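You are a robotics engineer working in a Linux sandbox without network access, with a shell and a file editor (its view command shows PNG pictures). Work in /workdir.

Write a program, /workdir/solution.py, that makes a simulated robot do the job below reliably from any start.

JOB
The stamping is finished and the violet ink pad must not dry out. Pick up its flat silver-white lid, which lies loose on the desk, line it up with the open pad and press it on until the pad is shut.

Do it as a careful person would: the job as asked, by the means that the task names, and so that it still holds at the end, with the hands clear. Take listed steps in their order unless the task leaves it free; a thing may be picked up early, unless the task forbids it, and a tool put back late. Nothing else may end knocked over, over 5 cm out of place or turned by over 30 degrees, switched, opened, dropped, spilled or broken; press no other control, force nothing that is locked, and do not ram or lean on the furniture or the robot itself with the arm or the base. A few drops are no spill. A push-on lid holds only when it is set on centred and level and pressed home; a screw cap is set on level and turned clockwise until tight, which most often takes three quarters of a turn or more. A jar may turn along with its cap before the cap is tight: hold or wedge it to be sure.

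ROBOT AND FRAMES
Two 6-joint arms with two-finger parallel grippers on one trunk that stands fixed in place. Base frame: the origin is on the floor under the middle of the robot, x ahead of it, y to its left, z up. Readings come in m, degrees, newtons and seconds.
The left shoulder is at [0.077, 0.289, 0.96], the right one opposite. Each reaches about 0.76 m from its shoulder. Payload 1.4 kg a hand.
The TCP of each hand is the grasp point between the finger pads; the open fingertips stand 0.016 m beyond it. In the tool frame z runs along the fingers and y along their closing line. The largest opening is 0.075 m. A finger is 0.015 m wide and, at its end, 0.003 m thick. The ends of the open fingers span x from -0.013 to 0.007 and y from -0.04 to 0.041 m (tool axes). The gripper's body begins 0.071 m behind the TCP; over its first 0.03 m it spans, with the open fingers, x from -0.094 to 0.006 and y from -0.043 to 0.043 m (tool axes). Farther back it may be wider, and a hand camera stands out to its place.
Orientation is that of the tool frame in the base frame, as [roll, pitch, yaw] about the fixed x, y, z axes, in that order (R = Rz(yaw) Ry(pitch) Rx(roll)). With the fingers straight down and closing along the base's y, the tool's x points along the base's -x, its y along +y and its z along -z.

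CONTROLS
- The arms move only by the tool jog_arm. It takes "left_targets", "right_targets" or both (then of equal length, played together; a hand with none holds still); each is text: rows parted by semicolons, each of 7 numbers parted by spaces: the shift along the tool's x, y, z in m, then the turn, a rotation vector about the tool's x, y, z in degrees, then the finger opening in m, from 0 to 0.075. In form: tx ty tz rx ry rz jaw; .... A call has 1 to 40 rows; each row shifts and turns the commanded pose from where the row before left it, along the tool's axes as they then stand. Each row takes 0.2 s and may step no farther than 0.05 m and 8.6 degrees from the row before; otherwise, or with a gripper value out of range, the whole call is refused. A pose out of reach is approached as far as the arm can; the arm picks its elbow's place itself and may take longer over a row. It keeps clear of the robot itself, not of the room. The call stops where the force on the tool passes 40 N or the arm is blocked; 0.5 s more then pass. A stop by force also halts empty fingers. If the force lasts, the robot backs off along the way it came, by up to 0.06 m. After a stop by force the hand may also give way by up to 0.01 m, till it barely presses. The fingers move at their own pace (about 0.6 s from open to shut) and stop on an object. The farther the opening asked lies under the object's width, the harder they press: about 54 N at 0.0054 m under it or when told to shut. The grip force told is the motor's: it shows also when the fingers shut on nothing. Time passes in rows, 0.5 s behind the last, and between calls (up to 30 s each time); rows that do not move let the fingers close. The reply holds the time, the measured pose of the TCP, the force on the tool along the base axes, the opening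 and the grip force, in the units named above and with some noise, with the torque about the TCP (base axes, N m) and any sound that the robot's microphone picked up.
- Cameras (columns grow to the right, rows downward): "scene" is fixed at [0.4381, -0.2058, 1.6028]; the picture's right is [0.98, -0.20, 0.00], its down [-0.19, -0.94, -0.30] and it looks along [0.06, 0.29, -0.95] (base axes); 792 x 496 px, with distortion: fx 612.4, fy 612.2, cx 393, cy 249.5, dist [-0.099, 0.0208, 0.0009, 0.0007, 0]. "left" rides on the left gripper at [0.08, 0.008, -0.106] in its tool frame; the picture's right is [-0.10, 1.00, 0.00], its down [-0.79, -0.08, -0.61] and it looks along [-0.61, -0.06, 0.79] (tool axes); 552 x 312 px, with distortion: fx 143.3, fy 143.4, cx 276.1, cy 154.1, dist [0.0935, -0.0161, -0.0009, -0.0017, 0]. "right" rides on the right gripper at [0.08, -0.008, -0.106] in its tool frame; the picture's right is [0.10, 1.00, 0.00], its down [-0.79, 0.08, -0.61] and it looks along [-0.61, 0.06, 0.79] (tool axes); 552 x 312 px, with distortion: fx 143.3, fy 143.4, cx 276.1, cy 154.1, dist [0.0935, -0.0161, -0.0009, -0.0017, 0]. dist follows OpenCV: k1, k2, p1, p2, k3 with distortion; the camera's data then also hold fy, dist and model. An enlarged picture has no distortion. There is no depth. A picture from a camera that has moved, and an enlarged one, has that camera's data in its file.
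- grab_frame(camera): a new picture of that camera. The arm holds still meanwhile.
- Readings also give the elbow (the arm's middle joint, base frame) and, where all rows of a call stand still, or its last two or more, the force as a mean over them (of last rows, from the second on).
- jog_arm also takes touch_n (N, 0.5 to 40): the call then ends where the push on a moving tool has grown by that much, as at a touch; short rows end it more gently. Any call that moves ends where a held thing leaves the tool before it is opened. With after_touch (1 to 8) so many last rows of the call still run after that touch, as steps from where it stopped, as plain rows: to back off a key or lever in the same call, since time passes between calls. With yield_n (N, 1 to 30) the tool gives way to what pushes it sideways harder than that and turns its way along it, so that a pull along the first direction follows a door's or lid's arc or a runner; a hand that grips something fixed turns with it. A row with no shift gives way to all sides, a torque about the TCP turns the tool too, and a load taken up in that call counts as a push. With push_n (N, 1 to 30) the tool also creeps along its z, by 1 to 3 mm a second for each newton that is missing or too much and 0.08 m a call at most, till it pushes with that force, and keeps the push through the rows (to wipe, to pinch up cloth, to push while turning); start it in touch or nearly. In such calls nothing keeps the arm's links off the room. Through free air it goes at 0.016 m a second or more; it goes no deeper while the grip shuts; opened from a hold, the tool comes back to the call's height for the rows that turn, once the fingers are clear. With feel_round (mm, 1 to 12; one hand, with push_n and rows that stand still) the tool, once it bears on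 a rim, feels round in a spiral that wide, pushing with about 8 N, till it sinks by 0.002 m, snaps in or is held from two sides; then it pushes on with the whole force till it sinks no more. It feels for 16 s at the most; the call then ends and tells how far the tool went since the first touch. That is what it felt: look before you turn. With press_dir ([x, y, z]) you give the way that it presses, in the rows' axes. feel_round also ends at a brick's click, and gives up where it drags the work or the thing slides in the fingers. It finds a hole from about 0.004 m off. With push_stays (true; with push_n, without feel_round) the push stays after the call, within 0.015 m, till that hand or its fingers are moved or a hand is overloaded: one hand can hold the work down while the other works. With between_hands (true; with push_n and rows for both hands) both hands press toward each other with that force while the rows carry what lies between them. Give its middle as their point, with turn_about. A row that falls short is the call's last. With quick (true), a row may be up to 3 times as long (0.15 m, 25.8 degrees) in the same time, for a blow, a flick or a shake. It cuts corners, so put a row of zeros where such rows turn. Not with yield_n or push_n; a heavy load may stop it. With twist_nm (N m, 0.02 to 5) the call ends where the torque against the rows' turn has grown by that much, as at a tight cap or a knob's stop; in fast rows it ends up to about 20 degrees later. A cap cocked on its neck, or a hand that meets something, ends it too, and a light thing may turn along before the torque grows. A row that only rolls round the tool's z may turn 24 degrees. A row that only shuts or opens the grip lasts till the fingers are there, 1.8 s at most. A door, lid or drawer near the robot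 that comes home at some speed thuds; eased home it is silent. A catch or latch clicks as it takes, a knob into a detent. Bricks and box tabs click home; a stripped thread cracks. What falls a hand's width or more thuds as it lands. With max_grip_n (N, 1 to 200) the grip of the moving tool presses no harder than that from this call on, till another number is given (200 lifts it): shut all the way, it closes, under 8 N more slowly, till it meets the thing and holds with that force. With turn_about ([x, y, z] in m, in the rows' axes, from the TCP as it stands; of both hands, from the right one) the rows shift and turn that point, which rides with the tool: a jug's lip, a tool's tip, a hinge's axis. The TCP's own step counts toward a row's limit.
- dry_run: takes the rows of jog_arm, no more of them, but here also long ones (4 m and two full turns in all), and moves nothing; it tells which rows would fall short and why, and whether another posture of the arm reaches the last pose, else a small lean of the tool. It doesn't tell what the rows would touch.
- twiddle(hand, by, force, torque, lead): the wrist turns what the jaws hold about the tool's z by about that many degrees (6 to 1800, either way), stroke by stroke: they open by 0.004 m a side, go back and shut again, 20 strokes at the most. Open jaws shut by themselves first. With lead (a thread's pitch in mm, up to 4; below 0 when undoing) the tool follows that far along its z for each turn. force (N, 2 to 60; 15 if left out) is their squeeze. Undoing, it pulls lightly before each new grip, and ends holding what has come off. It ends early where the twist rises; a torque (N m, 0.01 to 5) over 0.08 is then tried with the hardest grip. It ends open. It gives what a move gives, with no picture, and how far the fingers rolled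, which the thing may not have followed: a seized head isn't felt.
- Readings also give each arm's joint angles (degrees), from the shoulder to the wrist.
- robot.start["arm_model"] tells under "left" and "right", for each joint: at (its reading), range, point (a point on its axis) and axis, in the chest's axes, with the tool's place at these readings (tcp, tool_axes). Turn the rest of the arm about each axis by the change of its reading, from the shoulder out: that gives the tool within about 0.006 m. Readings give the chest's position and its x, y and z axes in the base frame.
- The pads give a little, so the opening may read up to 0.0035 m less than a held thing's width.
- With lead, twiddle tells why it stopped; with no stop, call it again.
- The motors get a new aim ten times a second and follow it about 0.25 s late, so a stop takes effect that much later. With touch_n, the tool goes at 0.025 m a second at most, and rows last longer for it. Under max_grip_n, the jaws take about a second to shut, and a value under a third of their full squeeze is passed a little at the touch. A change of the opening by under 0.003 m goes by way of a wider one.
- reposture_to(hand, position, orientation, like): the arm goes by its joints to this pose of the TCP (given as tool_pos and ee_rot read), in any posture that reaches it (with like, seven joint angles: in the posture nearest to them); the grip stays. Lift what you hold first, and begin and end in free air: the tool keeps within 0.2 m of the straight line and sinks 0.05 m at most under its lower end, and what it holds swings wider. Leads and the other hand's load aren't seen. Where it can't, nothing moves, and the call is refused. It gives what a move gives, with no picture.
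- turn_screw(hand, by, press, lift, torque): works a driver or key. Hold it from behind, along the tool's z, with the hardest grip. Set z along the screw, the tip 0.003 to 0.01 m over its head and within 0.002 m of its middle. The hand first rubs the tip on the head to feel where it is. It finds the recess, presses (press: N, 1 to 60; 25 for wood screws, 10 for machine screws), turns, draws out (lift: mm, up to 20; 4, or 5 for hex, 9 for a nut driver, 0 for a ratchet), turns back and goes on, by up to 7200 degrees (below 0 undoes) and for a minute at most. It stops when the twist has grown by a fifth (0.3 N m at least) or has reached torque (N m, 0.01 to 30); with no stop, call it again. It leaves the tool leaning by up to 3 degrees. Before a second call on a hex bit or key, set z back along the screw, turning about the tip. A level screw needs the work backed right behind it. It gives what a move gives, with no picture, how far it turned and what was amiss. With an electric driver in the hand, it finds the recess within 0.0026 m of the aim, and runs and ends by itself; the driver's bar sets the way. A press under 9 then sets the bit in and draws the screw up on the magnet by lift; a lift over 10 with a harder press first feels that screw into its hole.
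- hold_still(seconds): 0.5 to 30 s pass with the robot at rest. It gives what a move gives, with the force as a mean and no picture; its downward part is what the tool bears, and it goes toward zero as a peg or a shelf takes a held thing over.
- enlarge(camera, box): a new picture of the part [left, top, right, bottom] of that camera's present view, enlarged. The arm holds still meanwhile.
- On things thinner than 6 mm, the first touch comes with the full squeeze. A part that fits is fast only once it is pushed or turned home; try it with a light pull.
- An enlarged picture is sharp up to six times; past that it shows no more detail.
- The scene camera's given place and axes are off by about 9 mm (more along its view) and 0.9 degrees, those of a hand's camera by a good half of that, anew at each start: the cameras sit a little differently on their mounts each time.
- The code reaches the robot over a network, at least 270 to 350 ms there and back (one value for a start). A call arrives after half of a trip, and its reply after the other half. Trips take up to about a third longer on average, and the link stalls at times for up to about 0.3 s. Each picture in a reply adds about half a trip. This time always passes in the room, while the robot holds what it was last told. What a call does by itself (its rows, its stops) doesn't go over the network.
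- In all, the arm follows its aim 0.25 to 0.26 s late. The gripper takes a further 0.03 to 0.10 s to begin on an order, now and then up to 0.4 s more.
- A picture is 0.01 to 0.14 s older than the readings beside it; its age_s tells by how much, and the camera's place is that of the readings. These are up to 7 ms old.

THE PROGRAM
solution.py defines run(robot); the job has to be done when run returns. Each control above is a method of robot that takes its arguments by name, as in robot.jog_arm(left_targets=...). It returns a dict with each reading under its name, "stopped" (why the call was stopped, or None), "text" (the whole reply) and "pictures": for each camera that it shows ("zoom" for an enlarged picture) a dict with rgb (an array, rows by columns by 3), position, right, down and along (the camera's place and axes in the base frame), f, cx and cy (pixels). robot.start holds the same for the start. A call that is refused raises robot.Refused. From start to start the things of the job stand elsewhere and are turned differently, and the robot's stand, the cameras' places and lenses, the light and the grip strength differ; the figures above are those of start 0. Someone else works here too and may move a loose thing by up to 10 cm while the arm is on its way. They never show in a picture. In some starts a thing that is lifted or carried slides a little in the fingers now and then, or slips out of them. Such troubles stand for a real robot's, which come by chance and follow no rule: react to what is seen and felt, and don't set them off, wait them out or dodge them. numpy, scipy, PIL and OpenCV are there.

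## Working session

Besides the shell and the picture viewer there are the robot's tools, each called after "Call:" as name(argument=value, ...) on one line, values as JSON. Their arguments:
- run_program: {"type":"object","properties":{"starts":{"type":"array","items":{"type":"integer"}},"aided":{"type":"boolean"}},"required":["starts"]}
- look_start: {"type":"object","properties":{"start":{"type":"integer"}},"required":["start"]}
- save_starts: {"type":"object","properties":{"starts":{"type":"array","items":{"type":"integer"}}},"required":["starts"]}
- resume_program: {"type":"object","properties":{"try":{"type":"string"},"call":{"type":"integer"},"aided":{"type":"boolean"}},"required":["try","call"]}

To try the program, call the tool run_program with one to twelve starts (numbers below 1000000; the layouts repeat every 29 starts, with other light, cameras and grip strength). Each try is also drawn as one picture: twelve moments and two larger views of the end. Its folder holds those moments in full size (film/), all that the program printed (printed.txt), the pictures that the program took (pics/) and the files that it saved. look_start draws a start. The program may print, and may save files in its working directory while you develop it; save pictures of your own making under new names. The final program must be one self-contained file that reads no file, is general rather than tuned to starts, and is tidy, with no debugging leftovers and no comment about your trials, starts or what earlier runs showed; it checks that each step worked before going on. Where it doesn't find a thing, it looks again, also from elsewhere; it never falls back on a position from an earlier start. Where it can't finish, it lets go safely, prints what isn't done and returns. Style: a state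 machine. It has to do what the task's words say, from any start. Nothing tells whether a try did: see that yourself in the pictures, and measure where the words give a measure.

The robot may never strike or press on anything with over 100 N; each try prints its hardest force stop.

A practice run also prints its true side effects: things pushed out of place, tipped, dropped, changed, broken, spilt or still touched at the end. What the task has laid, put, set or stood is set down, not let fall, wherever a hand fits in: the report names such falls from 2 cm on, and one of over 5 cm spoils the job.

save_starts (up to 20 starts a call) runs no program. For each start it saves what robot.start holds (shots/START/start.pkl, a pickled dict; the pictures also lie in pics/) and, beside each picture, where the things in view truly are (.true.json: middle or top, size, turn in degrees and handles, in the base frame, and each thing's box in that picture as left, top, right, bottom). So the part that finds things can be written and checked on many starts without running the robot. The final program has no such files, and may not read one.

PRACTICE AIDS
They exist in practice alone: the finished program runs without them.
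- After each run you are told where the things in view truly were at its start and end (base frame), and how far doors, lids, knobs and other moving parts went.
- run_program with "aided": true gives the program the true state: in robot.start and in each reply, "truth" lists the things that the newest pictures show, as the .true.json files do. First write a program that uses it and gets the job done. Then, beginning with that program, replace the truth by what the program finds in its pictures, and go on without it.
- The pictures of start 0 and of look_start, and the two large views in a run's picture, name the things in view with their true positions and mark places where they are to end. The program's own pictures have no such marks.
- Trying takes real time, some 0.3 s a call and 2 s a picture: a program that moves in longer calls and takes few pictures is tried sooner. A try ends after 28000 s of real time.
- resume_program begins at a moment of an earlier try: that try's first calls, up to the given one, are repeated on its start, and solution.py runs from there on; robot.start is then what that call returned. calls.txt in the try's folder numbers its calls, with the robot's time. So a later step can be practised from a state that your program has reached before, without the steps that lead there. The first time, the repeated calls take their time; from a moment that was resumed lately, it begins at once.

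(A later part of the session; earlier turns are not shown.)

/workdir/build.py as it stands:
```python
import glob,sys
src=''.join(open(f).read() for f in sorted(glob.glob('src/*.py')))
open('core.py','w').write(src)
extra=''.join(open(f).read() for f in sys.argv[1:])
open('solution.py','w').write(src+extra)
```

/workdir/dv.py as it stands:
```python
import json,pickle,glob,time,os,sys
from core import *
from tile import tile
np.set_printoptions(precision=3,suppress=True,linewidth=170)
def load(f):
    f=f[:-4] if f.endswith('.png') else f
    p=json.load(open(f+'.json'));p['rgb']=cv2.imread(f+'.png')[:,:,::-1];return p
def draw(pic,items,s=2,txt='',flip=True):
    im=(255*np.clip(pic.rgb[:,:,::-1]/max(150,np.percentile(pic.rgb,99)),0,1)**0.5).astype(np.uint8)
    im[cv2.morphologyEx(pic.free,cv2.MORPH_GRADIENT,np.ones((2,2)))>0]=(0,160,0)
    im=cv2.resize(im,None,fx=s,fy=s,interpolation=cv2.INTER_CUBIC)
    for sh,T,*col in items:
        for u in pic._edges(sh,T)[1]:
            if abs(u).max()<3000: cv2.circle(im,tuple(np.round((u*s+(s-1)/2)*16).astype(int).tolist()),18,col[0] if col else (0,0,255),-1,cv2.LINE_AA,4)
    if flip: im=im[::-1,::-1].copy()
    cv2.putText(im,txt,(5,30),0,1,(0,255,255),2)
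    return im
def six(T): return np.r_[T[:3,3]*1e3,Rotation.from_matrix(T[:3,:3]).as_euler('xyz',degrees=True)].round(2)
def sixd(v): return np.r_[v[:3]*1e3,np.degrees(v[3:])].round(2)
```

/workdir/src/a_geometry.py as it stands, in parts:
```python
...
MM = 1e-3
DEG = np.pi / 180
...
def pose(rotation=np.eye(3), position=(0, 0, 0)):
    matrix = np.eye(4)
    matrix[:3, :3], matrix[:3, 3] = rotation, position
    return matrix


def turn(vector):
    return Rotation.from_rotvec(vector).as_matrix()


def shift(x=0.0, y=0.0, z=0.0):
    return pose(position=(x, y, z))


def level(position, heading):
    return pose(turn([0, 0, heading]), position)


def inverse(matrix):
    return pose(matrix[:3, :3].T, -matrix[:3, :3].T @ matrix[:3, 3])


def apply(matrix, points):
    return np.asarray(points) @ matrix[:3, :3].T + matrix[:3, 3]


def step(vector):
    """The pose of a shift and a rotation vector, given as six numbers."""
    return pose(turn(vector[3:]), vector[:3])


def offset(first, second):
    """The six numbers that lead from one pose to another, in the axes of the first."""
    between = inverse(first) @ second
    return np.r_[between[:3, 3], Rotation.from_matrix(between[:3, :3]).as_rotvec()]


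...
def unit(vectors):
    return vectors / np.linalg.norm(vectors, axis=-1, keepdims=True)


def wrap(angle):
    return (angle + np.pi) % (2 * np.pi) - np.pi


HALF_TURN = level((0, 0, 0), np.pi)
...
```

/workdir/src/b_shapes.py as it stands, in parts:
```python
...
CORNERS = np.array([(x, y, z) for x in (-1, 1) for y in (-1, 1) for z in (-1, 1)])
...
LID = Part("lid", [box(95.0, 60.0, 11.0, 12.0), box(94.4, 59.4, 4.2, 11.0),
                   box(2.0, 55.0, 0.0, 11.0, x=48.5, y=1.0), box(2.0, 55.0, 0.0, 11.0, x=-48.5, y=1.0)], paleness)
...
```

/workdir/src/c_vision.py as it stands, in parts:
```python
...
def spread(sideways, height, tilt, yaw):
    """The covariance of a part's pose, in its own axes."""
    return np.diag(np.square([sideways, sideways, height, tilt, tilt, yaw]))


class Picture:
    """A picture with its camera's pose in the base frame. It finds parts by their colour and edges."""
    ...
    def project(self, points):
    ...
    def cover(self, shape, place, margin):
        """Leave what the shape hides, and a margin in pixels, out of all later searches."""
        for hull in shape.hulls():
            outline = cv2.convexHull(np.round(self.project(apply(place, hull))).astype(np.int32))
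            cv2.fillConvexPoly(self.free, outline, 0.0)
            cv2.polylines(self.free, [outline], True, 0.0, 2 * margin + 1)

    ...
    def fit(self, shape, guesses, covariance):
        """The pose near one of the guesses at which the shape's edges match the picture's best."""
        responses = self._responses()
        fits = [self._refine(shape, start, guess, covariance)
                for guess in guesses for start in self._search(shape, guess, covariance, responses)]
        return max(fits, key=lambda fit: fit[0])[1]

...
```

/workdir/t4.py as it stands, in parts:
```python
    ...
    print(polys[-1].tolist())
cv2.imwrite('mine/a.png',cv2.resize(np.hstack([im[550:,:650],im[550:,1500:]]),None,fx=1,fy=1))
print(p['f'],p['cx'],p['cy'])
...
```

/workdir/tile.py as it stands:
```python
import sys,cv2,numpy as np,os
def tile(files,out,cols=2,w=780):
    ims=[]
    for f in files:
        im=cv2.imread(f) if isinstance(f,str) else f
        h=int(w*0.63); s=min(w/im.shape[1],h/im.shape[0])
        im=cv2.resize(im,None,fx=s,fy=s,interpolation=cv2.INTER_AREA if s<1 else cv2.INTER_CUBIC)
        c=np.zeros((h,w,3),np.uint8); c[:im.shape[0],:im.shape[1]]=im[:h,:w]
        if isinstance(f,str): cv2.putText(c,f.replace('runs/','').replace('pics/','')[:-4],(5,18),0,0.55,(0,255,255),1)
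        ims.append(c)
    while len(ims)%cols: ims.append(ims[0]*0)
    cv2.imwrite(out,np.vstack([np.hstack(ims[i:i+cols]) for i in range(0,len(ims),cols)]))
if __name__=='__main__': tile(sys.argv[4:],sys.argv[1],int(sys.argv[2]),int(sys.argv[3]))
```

```bash
cd /workdir; cat >> src/b_shapes.py <<'E'


class Fingers:
    """Both fingers at an opening, in the tool frame, by the outline that the hand camera sees."""

    OUTLINE = np.array([(-28.7, 0, -15), (-4.4, 0, 16), (7, 0, 16), (7, 2.6, 16), (7, 7.45, -10), (7, 13.9, -25)]) * MM

    def __init__(self, opening):
        self.outlines = [(self.OUTLINE + [0, opening / 2, 0]) * [1, side, 1] for side in (-1, 1)]

    def hulls(self):
        return [hull for a, b, c, d, e, f in self.outlines
                for hull in (np.array([a, b, c, d, e]), np.array([a, e, e + 3.5 * (f - e), b + 2.5 * (a - b)]))]

    def edges(self, eye):
        points, directions = [], []
        for outline in self.outlines:
            for first, second in zip(outline[:4], outline[1:5]):
                count = int(np.clip(np.linalg.norm(second - first) / (0.6 * MM), 5, 20))
                points.append(first + np.outer(np.linspace(0.12, 0.88, count), second - first))
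                directions.append(np.tile(unit(second - first), (count, 1)))
        points = np.concatenate(points)
        return points, np.concatenate(directions), np.ones(len(points))
E
cat > src/d_kinematics.py <<'E'


# ---------------------------------------------------------------- kinematics

JOINTS = [0, 1, 3, 4, 5, 6]


def rotation_about(point, axis, angle):
    rotation = turn(axis * angle)
    return pose(rotation, point - rotation @ point)


class Linkage:
    """One arm's joints: a turntable, three parallel hinges, and a wrist whose last two axes cross."""

    def __init__(self, start, side):
        model = start["arm_model"][side]
        chest = pose(np.transpose(start["chest axes"]), start["chest position"])
        self.limits = np.radians(model["range"])[JOINTS]
        self.zero = np.radians(model["at"])[JOINTS]
        self.points = apply(chest, np.array(model["point"])[JOINTS])
        self.axes = unit(np.array(model["axis"])[JOINTS] @ chest[:3, :3].T)
        tool = chest @ pose(np.transpose(model["tool_axes"]), model["tcp"])
        self.tool = pose(Rotation.from_matrix(tool[:3, :3]).as_matrix(), tool[:3, 3])
        square = np.radians([0, 0, 90, 0, 90, 0])
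        self.points, self.axes, self.tool = self.chain(square)
        self.zero = square
        self.wrist = self.points[5] + self.axes[5] * ((self.points[4] - self.points[5]) @ self.axes[5])

    def chain(self, angles):
        """The joints' points and axes and the tool's pose at these angles."""
        moved, points, axes = np.eye(4), [], []
        for point, axis, change in zip(self.points, self.axes, angles - self.zero):
            points.append(apply(moved, point))
            axes.append(moved[:3, :3] @ axis)
            moved = moved @ rotation_about(point, axis, change)
        return np.array(points), np.array(axes), moved @ self.tool

    def pose_at(self, angles):
        return self.chain(angles)[2]

    def angles_for(self, tool):
        """The elbow-up joint angles for a tool pose, and their least room to a limit (below 0: out of reach)."""
        moved = tool @ inverse(self.tool)
        wrist = apply(moved, self.wrist) - self.points[0]
        bearing = np.arctan2(wrist[1], wrist[0])
        pitch, yaw, roll = Rotation.from_matrix(turn([0, 0, -bearing]) @ moved[:3, :3]).as_euler("YZX")
        shoulder, elbow, hinge, cross = (complex(p[2], p[0]) for p in np.r_[self.points[1:4], [self.wrist]] - self.points[0])
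        upper, fore = elbow - shoulder, hinge - elbow
        span = complex(wrist[2], np.hypot(wrist[0], wrist[1])) - (cross - hinge) * np.exp(1j * pitch) - shoulder
        cosine = (abs(span) ** 2 - abs(upper) ** 2 - abs(fore) ** 2) / (2 * abs(upper) * abs(fore))
        bend = np.arccos(np.clip(cosine, -1, 1))
        second = bend - np.angle(fore / upper)
        first = np.angle(span / (upper + fore * np.exp(1j * second)))
        signs = np.sign(self.axes[range(6), [2, 1, 1, 1, 2, 0]])
        angles = self.zero + signs * np.array([bearing, first, second, wrap(pitch - first - second), yaw, roll])
        straightness = bend if cosine < 1 else 1 - cosine
        return angles, min((angles - self.limits[:, 0]).min(), (self.limits[:, 1] - angles).min(), straightness - 12 * DEG)
E
python3 build.py; cat > t5.py <<'E'
from dv import *
for s in [0,3,7]:
  d=pickle.load(open(f'shots/{s}/start.pkl','rb'))
  for side in ['left','right']:
    L=Linkage(d,side);r=np.random.default_rng(0);e=[]
    for i in range(200):
        q=np.radians([20,40,80,20,90,0])+np.radians([30,30,40,50,60,100])*r.uniform(-1,1,6)
        a,m=L.angles_for(L.pose_at(q));e.append(np.r_[abs(a-q)/DEG,abs(sixd(offset(L.pose_at(a),L.pose_at(q))))])
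    tool=pose(Rotation.from_euler('xyz',d[side+'_ee_rot'],degrees=True).as_matrix(),d[side+'_tool_pos'])
    print(np.max(e,0),L.angles_for(tool)[0]/DEG,d[side+'_joint angles'])
E
python3 t5.py
cat > devlib.py <<'E'

import pickle
np.set_printoptions(precision=3,suppress=True,linewidth=170)
def rpose(r,s): return pose(Rotation.from_euler('xyz',r[s+'_ee_rot'],degrees=True).as_matrix(),r[s+'_tool_pos'])
def hand(p,head,tilt):
    h=np.radians(head);t=np.radians(tilt)
    f=np.array([np.cos(h),np.sin(h),0]);u=np.array([0,0,1.])
    z=np.sin(t)*f-np.cos(t)*u; y=np.cross(u,f); x=np.cross(y,z)
    return pose(np.c_[x,y,z],p)
class Dev:
    def __init__(s,robot):
        s.r=robot; s.last=robot.start; s.cmd={k:rpose(robot.start,k) for k in ['left','right']}; s.jaw={k:robot.start[k+'_finger_gap'] for k in s.cmd}
        s.L={k:Linkage(robot.start,k) for k in s.cmd};s.log=[]
    def go(s,k,G,jaw=None,st=0.03,deg=6,**kw):
        if jaw is not None: s.jaw[k]=jaw
        A=s.cmd[k];d=offset(A,G);n=int(max(1,np.ceil(np.linalg.norm(d[:3])/st),np.ceil(np.linalg.norm(d[3:])/DEG/deg)))
        P=[A@step(d*i/n) for i in range(n+1)]
        rows=[' '.join('%.6f'%v for v in [*(offset(a,b)*[1,1,1,1/DEG,1/DEG,1/DEG]),s.jaw[k]]) for a,b in zip(P,P[1:])]
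        r=s.r.jog_arm(**{k+'_targets':';'.join(rows)},**kw)
        s.cmd[k]=G.copy() if not r['stopped'] else rpose(r,k); s.last=r
        s.log.append(('go',k,G,{a:b for a,b in r.items() if a!='pictures'}))
        if r['stopped']: print(r['stopped'])
        return r
    def zoom(s,cam,X,tag,pad=8):
        if cam=='scene': pic=Picture(s.r.start['pictures'][cam])
        else:
            pic=Picture(s.r.start['pictures'][cam]);pic.pose=rpose(s.last,cam)@inverse(rpose(s.r.start,cam))@pic.pose
        u=pic.project(X);H,W=pic.free.shape;lo=np.clip(u.min(0)-pad,0,[W-20,H-20]);hi=np.clip(u.max(0)+pad,lo+20,[W,H])
        r=s.r.enlarge(camera=cam,box=[int(lo[0]),int(lo[1]),int(hi[0]),int(hi[1])])
        s.log.append(('pic',cam,tag,r['pictures']['zoom'],r.get('truth'),rpose(s.last,cam) if cam!='scene' else None,s.last.get(cam+'_finger_gap')))
        return r
    def save(s): pickle.dump((s.r.start,s.log),open('log.pkl','wb'))
def truth(r,n):
    t=[t for t in r['truth'] if t['name']==n][0]; return level(np.r_[t['centre'][:2],0.76],np.radians(t['yaw']+90))
E
cat > probe.py <<'E'
def run(robot):
    D=Dev(robot);N={'lid':'lid of the violet ink pad','pad':'violet ink pad'}
    park={'left':hand([0.19,0.26,0.98],-10,0),'right':hand([0.19,-0.28,0.98],5,0)}
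    for k in park: D.go(k,park[k])
    r=robot.grab_frame(camera='scene');D.log.append(('scene',r['pictures']['scene'],r['truth']))
    for n in N: D.zoom('scene',apply(truth(r,N[n]),CORNERS*[0.05,0.035,0.01]),n,20)
    for k,sg in(('left',-1),('right',1)):
        for n in N:
            T=truth(r,N[n])
            for head,tilt,z in [(0,12,0.06),(0,30,0.06),(35*sg,35,0.07),(80*sg,30,0.06)]:
                G=hand(T[:3,3]+[0,0,z],head,tilt)@shift(0.012,0,0)
                if D.L[k].angles_for(G)[1]<0.05: continue
                D.go(k,shift(z=0.03)@G);D.go(k,G)
                r=D.zoom(k,apply(truth(r,N[n]),CORNERS*[0.05,0.035,0.006]+[0,0,0.006]),n,16)
        G=hand([0.45,0.05,0.9],0,30);D.go(k,G)
        for jaw in (0.075,0.06,0.03):
            D.go(k,G,jaw=jaw);D.go(k,G)
            r=D.zoom(k,apply(rpose(D.last,k),np.concatenate(Fingers(jaw).outlines)[[0,1,2,3,4,6,7,8,9,10]]),'fingers',8)
        D.go(k,park[k],jaw=0.075)
    k='left';T=truth(r,N['lid']);G=hand(T[:3,3]+[-0.01,0,0.06],0,25);D.go(k,shift(z=0.03)@G);D.go(k,G);q0=D.L[k].angles_for(G)[0]
    rng=np.random.default_rng(1);x=np.zeros(6);v=np.ones(6)
    for i in range(30):
        lim=np.array([1,1,1.3,2,2.5,2.5]);v=np.where(abs(x)>lim*rng.uniform(0.5,1.2,6),-np.sign(x),v);x=x+v*lim*rng.uniform(0.15,0.45,6)
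        D.go(k,D.L[k].pose_at(q0+x*DEG));D.zoom(k,apply(T,CORNERS*[0.05,0.035,0.006]+[0,0,0.006]),'track',14)
    D.save()
E
python3 build.py devlib.py probe.py
```

```text
[0.01  0.014 0.027 0.036 0.018 0.023 0.11  0.08  0.1   0.03  0.02  0.01 ] [32.323 17.749 82.82  78.949 89.608 32.626] [32.3, 17.7, 0.0, 82.8, 78.9, 89.6, 32.7]
[0.009 0.026 0.047 0.057 0.018 0.03  0.15  0.09  0.05  0.03  0.03  0.01 ] [26.252  7.079 92.907 79.704 89.577 26.057] [26.2, 7.0, 0.0, 93.0, 79.7, 89.6, 26.0]
[0.013 0.017 0.037 0.056 0.015 0.032 0.16  0.1   0.14  0.03  0.02  0.01 ] [15.951 13.133 96.416 69.937 90.374 15.854] [15.9, 13.1, 0.0, 96.4, 70.0, 90.3, 15.8]
[0.016 0.013 0.029 0.043 0.016 0.023 0.18  0.13  0.15  0.03  0.02  0.02 ] [32.332 17.747 83.285 78.758 90.232 32.133] [32.3, 17.8, 0.0, 83.2, 78.8, 90.3, 32.1]
[0.011 0.008 0.019 0.028 0.014 0.015 0.12  0.09  0.1   0.02  0.01  0.01 ] [29.153 12.939 82.039 85.063 89.873 29.051] [29.1, 12.9, 0.0, 82.1, 85.0, 89.9, 29.0]
[0.005 0.008 0.015 0.02  0.009 0.014 0.05  0.05  0.02  0.01  0.01  0.01 ] [33.21  19.354 85.221 75.151 89.578 33.116] [33.3, 19.4, 0.0, 85.1, 75.2, 89.6, 33.2]
```

Call:
run_program(starts=[8,26,39], aided=true)

```text
start 8: the program ran to its end; ended at 156 s after 134 calls; force stops 0; side effects: none; picture: runs/006_start8/film.png
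truly, at the start (base frame, m): violet ink pad middle [0.413, -0.049, 0.766], turned 60.0 degrees; lid of the violet ink pad middle [0.48, 0.08, 0.766], turned -90.0 degrees; teal smile stamp middle [0.503, -0.123, 0.782], turned -90.0 degrees; cover of the teal stamp middle [0.503, -0.123, 0.763], turned -90.0 degrees; pink wink stamp middle [0.538, -0.115, 0.782], turned -50.0 degrees; cover of the pink stamp middle [0.538, -0.115, 0.763], turned -50.0 degrees; cream heart stamp middle [0.571, -0.109, 0.782], turned -100.0 degrees; half stamped sheet middle [0.523, -0.241, 0.76], its own corners [[0.363, -0.155, 0.76], [0.389, -0.364, 0.76], [0.684, -0.327, 0.76], [0.658, -0.119, 0.761]], 100% lying open; cover of the cream stamp middle [0.571, -0.109, 0.763], turned -100.0 degrees
truly, at the end (base frame, m): violet ink pad middle [0.413, -0.049, 0.766], turned 60.0 degrees; lid of the violet ink pad middle [0.48, 0.08, 0.766], turned -90.0 degrees; teal smile stamp middle [0.503, -0.123, 0.782], turned -90.0 degrees; pink wink stamp middle [0.538, -0.115, 0.782], turned -50.0 degrees; cover of the teal stamp middle [0.503, -0.123, 0.763], turned -90.0 degrees; cover of the pink stamp middle [0.538, -0.115, 0.763], turned -50.0 degrees; cream heart stamp middle [0.571, -0.109, 0.782], turned -100.0 degrees; cover of the cream stamp middle [0.571, -0.109, 0.763], turned -100.0 degrees; half stamped sheet middle [0.523, -0.241, 0.76], its own corners [[0.363, -0.155, 0.76], [0.389, -0.364, 0.76], [0.684, -0.327, 0.76], [0.658, -0.119, 0.761]], 100% lying open

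start 26: the program ran to its end; ended at 133 s after 122 calls; force stops 0; side effects: none; picture: runs/006_start26/film.png
truly, at the start (base frame, m): violet ink pad middle [0.451, 0.022, 0.766], turned 99.0 degrees; teal smile stamp middle [0.553, -0.073, 0.782], turned -90.0 degrees; lid of the violet ink pad middle [0.53, 0.13, 0.766], turned -90.0 degrees; cover of the teal stamp middle [0.553, -0.073, 0.763], turned -90.0 degrees; pink wink stamp middle [0.588, -0.065, 0.782], turned -50.0 degrees; cover of the pink stamp middle [0.588, -0.065, 0.763], turned -50.0 degrees; half stamped sheet middle [0.573, -0.191, 0.76], its own corners [[0.413, -0.105, 0.76], [0.439, -0.314, 0.76], [0.734, -0.277, 0.76], [0.708, -0.069, 0.761]], 100% lying open; cream heart stamp middle [0.621, -0.059, 0.782], turned -100.0 degrees; cover of the cream stamp middle [0.621, -0.059, 0.763], turned -100.0 degrees
truly, at the end (base frame, m): violet ink pad middle [0.526, -0.014, 0.766], turned 101.0 degrees; lid of the violet ink pad middle [0.53, 0.13, 0.766], turned -90.0 degrees; teal smile stamp middle [0.553, -0.073, 0.782], turned -90.0 degrees; pink wink stamp middle [0.588, -0.065, 0.782], turned -50.0 degrees; cover of the teal stamp middle [0.553, -0.073, 0.763], turned -90.0 degrees; cover of the pink stamp middle [0.588, -0.065, 0.763], turned -50.0 degrees; cream heart stamp middle [0.621, -0.059, 0.782], turned -100.0 degrees; cover of the cream stamp middle [0.621, -0.059, 0.763], turned -100.0 degrees; half stamped sheet middle [0.573, -0.191, 0.76], its own corners [[0.413, -0.105, 0.76], [0.439, -0.314, 0.76], [0.734, -0.277, 0.76], [0.708, -0.069, 0.761]], 100% lying open

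start 39: the program ran to its end; ended at 146 s after 128 calls; force stops 0; side effects: none; picture: runs/006_start39/film.png
truly, at the start (base frame, m): violet ink pad middle [0.535, -0.032, 0.766], turned -85.0 degrees; lid of the violet ink pad middle [0.48, 0.08, 0.766], turned -90.0 degrees; teal smile stamp middle [0.503, -0.123, 0.782], turned -90.0 degrees; cover of the teal stamp middle [0.503, -0.123, 0.763], turned -90.0 degrees; pink wink stamp middle [0.538, -0.115, 0.782], turned -50.0 degrees; cover of the pink stamp middle [0.538, -0.115, 0.763], turned -50.0 degrees; cream heart stamp middle [0.571, -0.109, 0.782], turned -100.0 degrees; cover of the cream stamp middle [0.571, -0.109, 0.763], turned -100.0 degrees; half stamped sheet middle [0.523, -0.241, 0.76], its own corners [[0.363, -0.155, 0.76], [0.389, -0.364, 0.76], [0.684, -0.327, 0.76], [0.658, -0.119, 0.761]], 100% lying open
truly, at the end (base frame, m): violet ink pad middle [0.535, -0.032, 0.766], turned -85.0 degrees; lid of the violet ink pad middle [0.48, 0.08, 0.766], turned -90.0 degrees; teal smile stamp middle [0.503, -0.123, 0.782], turned -90.0 degrees; pink wink stamp middle [0.538, -0.115, 0.782], turned -50.0 degrees; cover of the teal stamp middle [0.503, -0.123, 0.763], turned -90.0 degrees; cover of the pink stamp middle [0.538, -0.115, 0.763], turned -50.0 degrees; cream heart stamp middle [0.571, -0.109, 0.782], turned -100.0 degrees; cover of the cream stamp middle [0.571, -0.109, 0.763], turned -100.0 degrees; half stamped sheet middle [0.523, -0.241, 0.76], its own corners [[0.363, -0.155, 0.76], [0.389, -0.364, 0.76], [0.684, -0.327, 0.76], [0.658, -0.119, 0.761]], 100% lying open
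```

```bash
cd /workdir; ls runs/006_start8 | head; cat > t6.py <<'E'
from dv import *
exec(open('devlib.py').read())
import matplotlib; matplotlib.use('Agg'); import matplotlib.pyplot as plt
fig,ax=plt.subplots(6,6,figsize=(20,16))
for ri,s in enumerate([8,26,39]):
    st,log=pickle.load(open(f'runs/006_start{s}/log.pkl','rb'));L=Linkage(st,'left')
    rows=[];prev=None
    for i,e in enumerate(log):
        if e[0]=='pic' and e[2]=='track':
            g=log[i-1];pic=Picture(e[3]);T=truth({'truth':e[4]},'lid of the violet ink pad');pic.cover(Fingers(0.075),e[5],20)
            f=pic.fit(LID,[T,T@HALF_TURN],spread(0.012,0.008,3*DEG,3*DEG)) if prev is None else pic.fit(LID,[prev],spread(0.002,0.002,.7*DEG,.7*DEG))
            prev=f.pose;rows.append((L.angles_for(g[2])[0]/DEG,L.angles_for(e[5])[0]/DEG,f.pose,e[5],f.support))
    qc=np.array([r[0] for r in rows]);q=np.array([r[1] for r in rows]);T0=rows[0][2]
    qt=np.array([L.angles_for(T0@inverse(r[2])@r[3])[0]/DEG for r in rows])
    dd=np.array([sixd(offset(T0,r[2])) for r in rows]);print(s,six(T0),'std',dd.std(0),'ptp',np.ptp(dd,axis=0),min(r[4] for r in rows))
    for j in range(6):
        ax[ri,j].plot(qc[:,j]-qc[0,j],q[:,j]-qc[0,j],'.-');ax[ri,j].grid();ax[ri,j].set_title(f'{s} j{j} read vs cmd')
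        ax[3+ri,j].plot(q[:,j]-q[0,j],qt[:,j]-q[:,j],'.-');ax[3+ri,j].grid();ax[3+ri,j].set_title('true-read vs read')
plt.tight_layout();plt.savefig('mine/a.png',dpi=80)
E
python3 t6.py
```

```text
calls.txt
film
film.png
log.pkl
pics
printed.txt
solution.pyTraceback (most recent call last):
  File "/workdir/t6.py", line 3, in <module>
    import matplotlib; matplotlib.use('Agg'); import matplotlib.pyplot as plt
    ^^^^^^^^^^^^^^^^^
ModuleNotFoundError: No module named 'matplotlib'
```

View /workdir/mine/a.png

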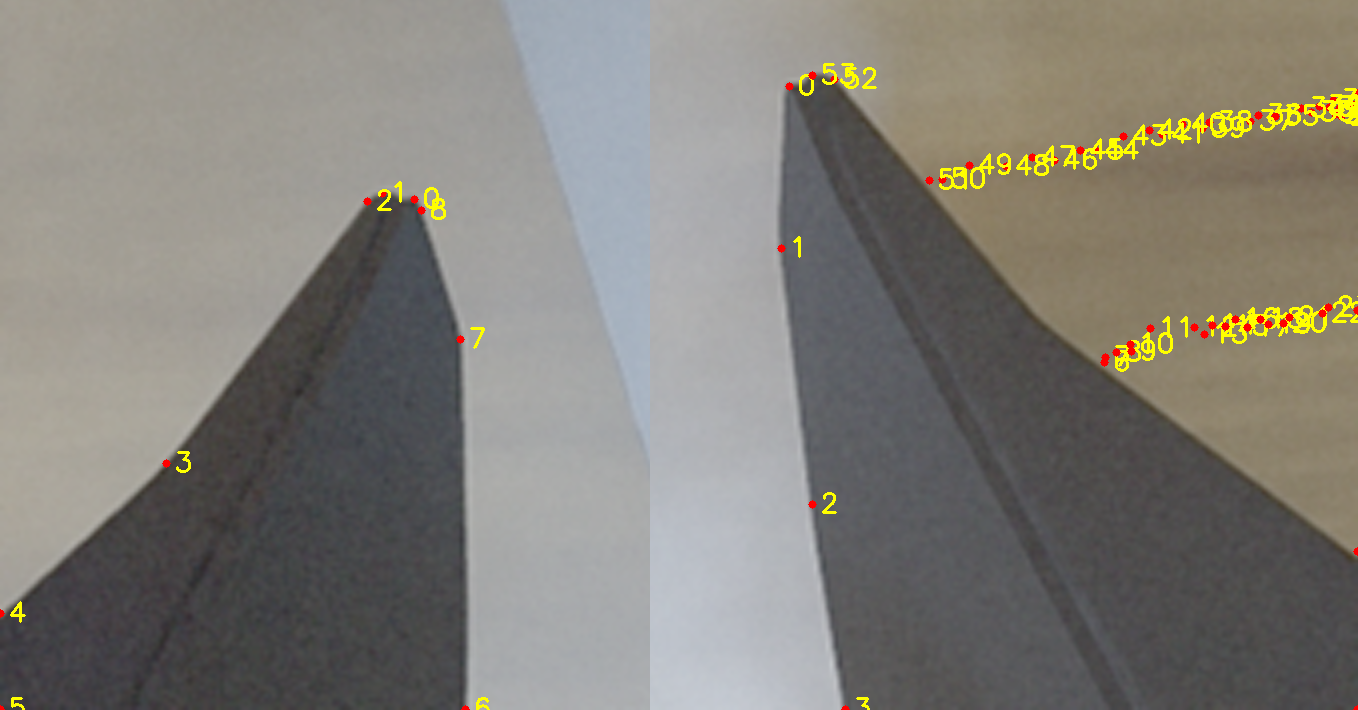

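```bash
cd /workdir; cat >> dv.py <<'E'
def plot(x,y,title,w=260,h=200):
    im=np.full((h,w,3),255,'u1');x=np.array(x);y=np.array(y)
    lo=np.array([x.min(),y.min()]);hi=np.array([x.max(),y.max()]);P=((np.c_[x,y]-lo)/(hi-lo+1e-9)*[w-30,-(h-50)]+[15,h-20]).astype(np.int32)
    cv2.polylines(im,[P],False,(200,150,100),1,cv2.LINE_AA)
    for u in P: cv2.circle(im,tuple(u.tolist()),2,(0,0,200),-1)
    cv2.putText(im,title,(3,12),0,0.42,(0,0,0));cv2.putText(im,'x %.2f..%.2f y %.2f..%.2f'%(lo[0],hi[0],lo[1],hi[1]),(3,h-4),0,0.42,(0,0,0));return im
E
python3 - <<'E'
s=open('/workdir/t6.py').read()
s=s.replace("import matplotlib; matplotlib.use('Agg'); import matplotlib.pyplot as plt\nfig,ax=plt.subplots(6,6,figsize=(20,16))","A=[];B=[]")
s=s[:s.index("    for j in range(6):")]+"""    A.append(np.hstack([plot(qc[:,j]-qc[0,j],qc[:,j]-q[:,j],f'{s} j{j} cmd-read vs cmd') for j in range(6)]))
    B.append(np.hstack([plot(q[:,j]-q[0,j],qt[:,j]-q[:,j],f'{s} j{j} true-read vs read') for j in range(6)]))
cv2.imwrite('mine/a.png',np.vstack(A+B))
"""
open('/workdir/t6.py','w').write(s)
E
python3 t6.py
```

```text
8 [491.14  72.13 754.03  -0.41  -1.16  -2.  ] std [0.469 0.937 0.491 0.047 0.078 0.098] ptp [1.97 2.95 1.6  0.24 0.25 0.28] 0.8034070788965055
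26 [534.44 132.1  754.43  -1.99   0.68   3.27] std [0.594 1.355 0.378 0.076 0.113 0.146] ptp [2.36 4.65 1.26 0.26 0.44 0.47] 0.8117578569531115
39 [482.61  78.36 761.23   2.08  -1.05  -2.06] std [0.479 0.88  0.264 0.062 0.063 0.092] ptp [1.59 3.14 1.07 0.25 0.24 0.38] 0.7952431589994887
```

View /workdir/mine/a.png

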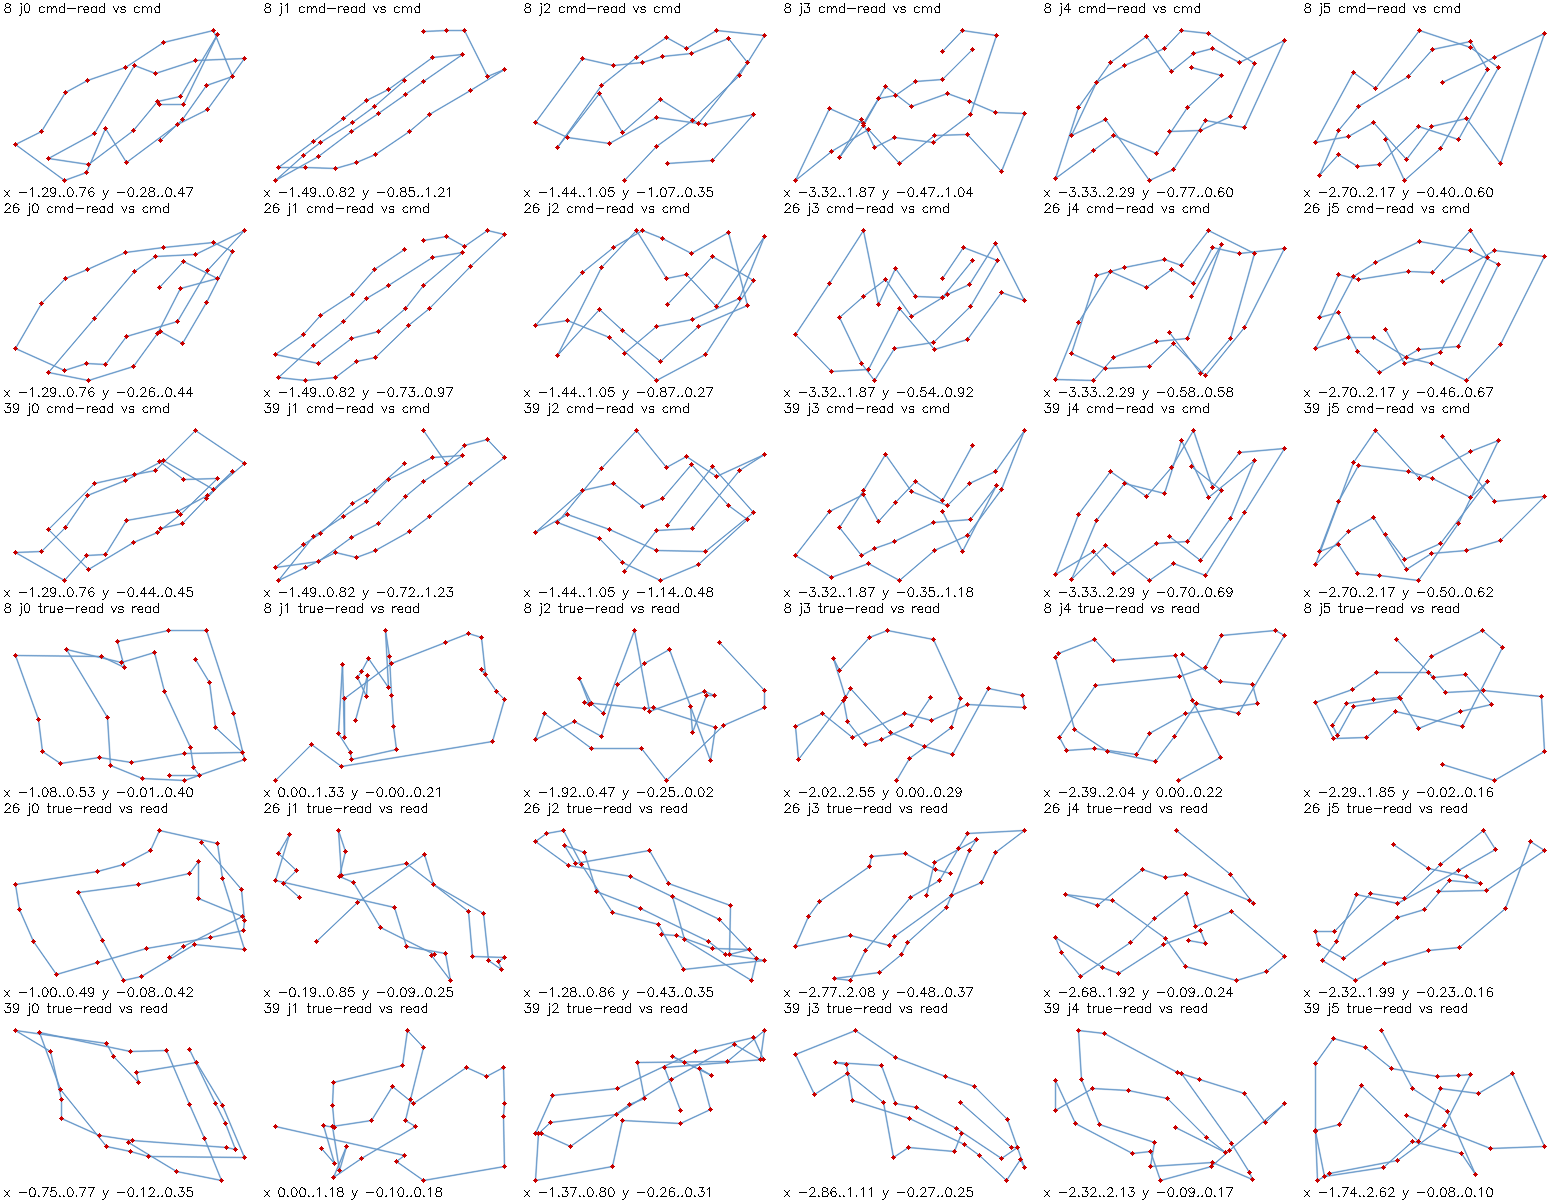

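```bash
cd /workdir; cat > probe.py <<'E'
def run(robot):
    D=Dev(robot)
    D.go('right',hand([0.19,-0.28,0.98],5,0))
    k='left';G=hand([0.47,0.0,0.84],0,25);D.go(k,G);q0=D.L[k].angles_for(G)[0]
    x=np.zeros(6)
    for sg,n in((-1,26),(1,36),(-1,36)):
        for i in range(n):
            x=x+sg*np.array([0.04,0.08,0.06,0.08,0.08,0.08]);D.go(k,D.L[k].pose_at(q0+x*DEG))
    for i in range(5):
        D.go(k,D.cmd[k])
    D.save()
E
python3 build.py devlib.py probe.py
cat > t7.py <<'E'
from dv import *
exec(open('devlib.py').read())
A=[]
for f in sys.argv[1:]:
    st,log=pickle.load(open(f+'/log.pkl','rb'));L=Linkage(st,'left')
    g=[e for e in log if e[0]=='go'][1:]
    qc=np.array([L.angles_for(e[2])[0] for e in g])/DEG;q=np.array([L.angles_for(rpose(e[3],'left'))[0] for e in g])/DEG
    for r in (0,3):
        A.append(np.hstack([plot(qc[:,j]-qc[0,j],q[:,j]-qc[0,j],f'j{j} read vs cmd',520,330) for j in range(r,r+3)]))
cv2.imwrite('mine/a.png',np.vstack(A))
E
```

```text
(no output)
```

Call:
run_program(starts=[8,39], aided=true)

```text
start 8: the program ran to its end; ended at 117 s after 105 calls; force stops 0; side effects: none; picture: runs/007_start8/film.png
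truly, at the start (base frame, m): violet ink pad middle [0.413, -0.049, 0.766], turned 60.0 degrees; lid of the violet ink pad middle [0.48, 0.08, 0.766], turned -90.0 degrees; teal smile stamp middle [0.503, -0.123, 0.782], turned -90.0 degrees; cover of the teal stamp middle [0.503, -0.123, 0.763], turned -90.0 degrees; pink wink stamp middle [0.538, -0.115, 0.782], turned -50.0 degrees; cover of the pink stamp middle [0.538, -0.115, 0.763], turned -50.0 degrees; cream heart stamp middle [0.571, -0.109, 0.782], turned -100.0 degrees; half stamped sheet middle [0.523, -0.241, 0.76], its own corners [[0.363, -0.155, 0.76], [0.389, -0.364, 0.76], [0.684, -0.327, 0.76], [0.658, -0.119, 0.761]], 100% lying open; cover of the cream stamp middle [0.571, -0.109, 0.763], turned -100.0 degrees
truly, at the end (base frame, m): violet ink pad middle [0.454, -0.021, 0.766], turned 62.0 degrees; lid of the violet ink pad middle [0.48, 0.08, 0.766], turned -90.0 degrees; teal smile stamp middle [0.503, -0.123, 0.782], turned -90.0 degrees; pink wink stamp middle [0.538, -0.115, 0.782], turned -50.0 degrees; cover of the teal stamp middle [0.503, -0.123, 0.763], turned -90.0 degrees; cover of the pink stamp middle [0.538, -0.115, 0.763], turned -50.0 degrees; cream heart stamp middle [0.571, -0.109, 0.782], turned -100.0 degrees; cover of the cream stamp middle [0.571, -0.109, 0.763], turned -100.0 degrees; half stamped sheet middle [0.523, -0.241, 0.76], its own corners [[0.363, -0.155, 0.76], [0.389, -0.364, 0.76], [0.684, -0.327, 0.76], [0.658, -0.119, 0.761]], 100% lying open

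start 39: the program ran to its end; ended at 116 s after 105 calls; force stops 0; side effects: none; picture: runs/007_start39/film.png
truly, at the start (base frame, m): violet ink pad middle [0.535, -0.032, 0.766], turned -85.0 degrees; lid of the violet ink pad middle [0.48, 0.08, 0.766], turned -90.0 degrees; teal smile stamp middle [0.503, -0.123, 0.782], turned -90.0 degrees; cover of the teal stamp middle [0.503, -0.123, 0.763], turned -90.0 degrees; pink wink stamp middle [0.538, -0.115, 0.782], turned -50.0 degrees; cover of the pink stamp middle [0.538, -0.115, 0.763], turned -50.0 degrees; cream heart stamp middle [0.571, -0.109, 0.782], turned -100.0 degrees; cover of the cream stamp middle [0.571, -0.109, 0.763], turned -100.0 degrees; half stamped sheet middle [0.523, -0.241, 0.76], its own corners [[0.363, -0.155, 0.76], [0.389, -0.364, 0.76], [0.684, -0.327, 0.76], [0.658, -0.119, 0.761]], 100% lying open
truly, at the end (base frame, m): violet ink pad middle [0.535, -0.032, 0.766], turned -85.0 degrees; lid of the violet ink pad middle [0.48, 0.08, 0.766], turned -90.0 degrees; teal smile stamp middle [0.503, -0.123, 0.782], turned -90.0 degrees; pink wink stamp middle [0.538, -0.115, 0.782], turned -50.0 degrees; cover of the teal stamp middle [0.503, -0.123, 0.763], turned -90.0 degrees; cover of the pink stamp middle [0.538, -0.115, 0.763], turned -50.0 degrees; cream heart stamp middle [0.571, -0.109, 0.782], turned -100.0 degrees; cover of the cream stamp middle [0.571, -0.109, 0.763], turned -100.0 degrees; half stamped sheet middle [0.523, -0.241, 0.76], its own corners [[0.363, -0.155, 0.76], [0.389, -0.364, 0.76], [0.684, -0.327, 0.76], [0.658, -0.119, 0.761]], 100% lying open
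```

```bash
cd /workdir; python3 t7.py runs/007_start8 runs/007_start39
```

```text
(no output)
```

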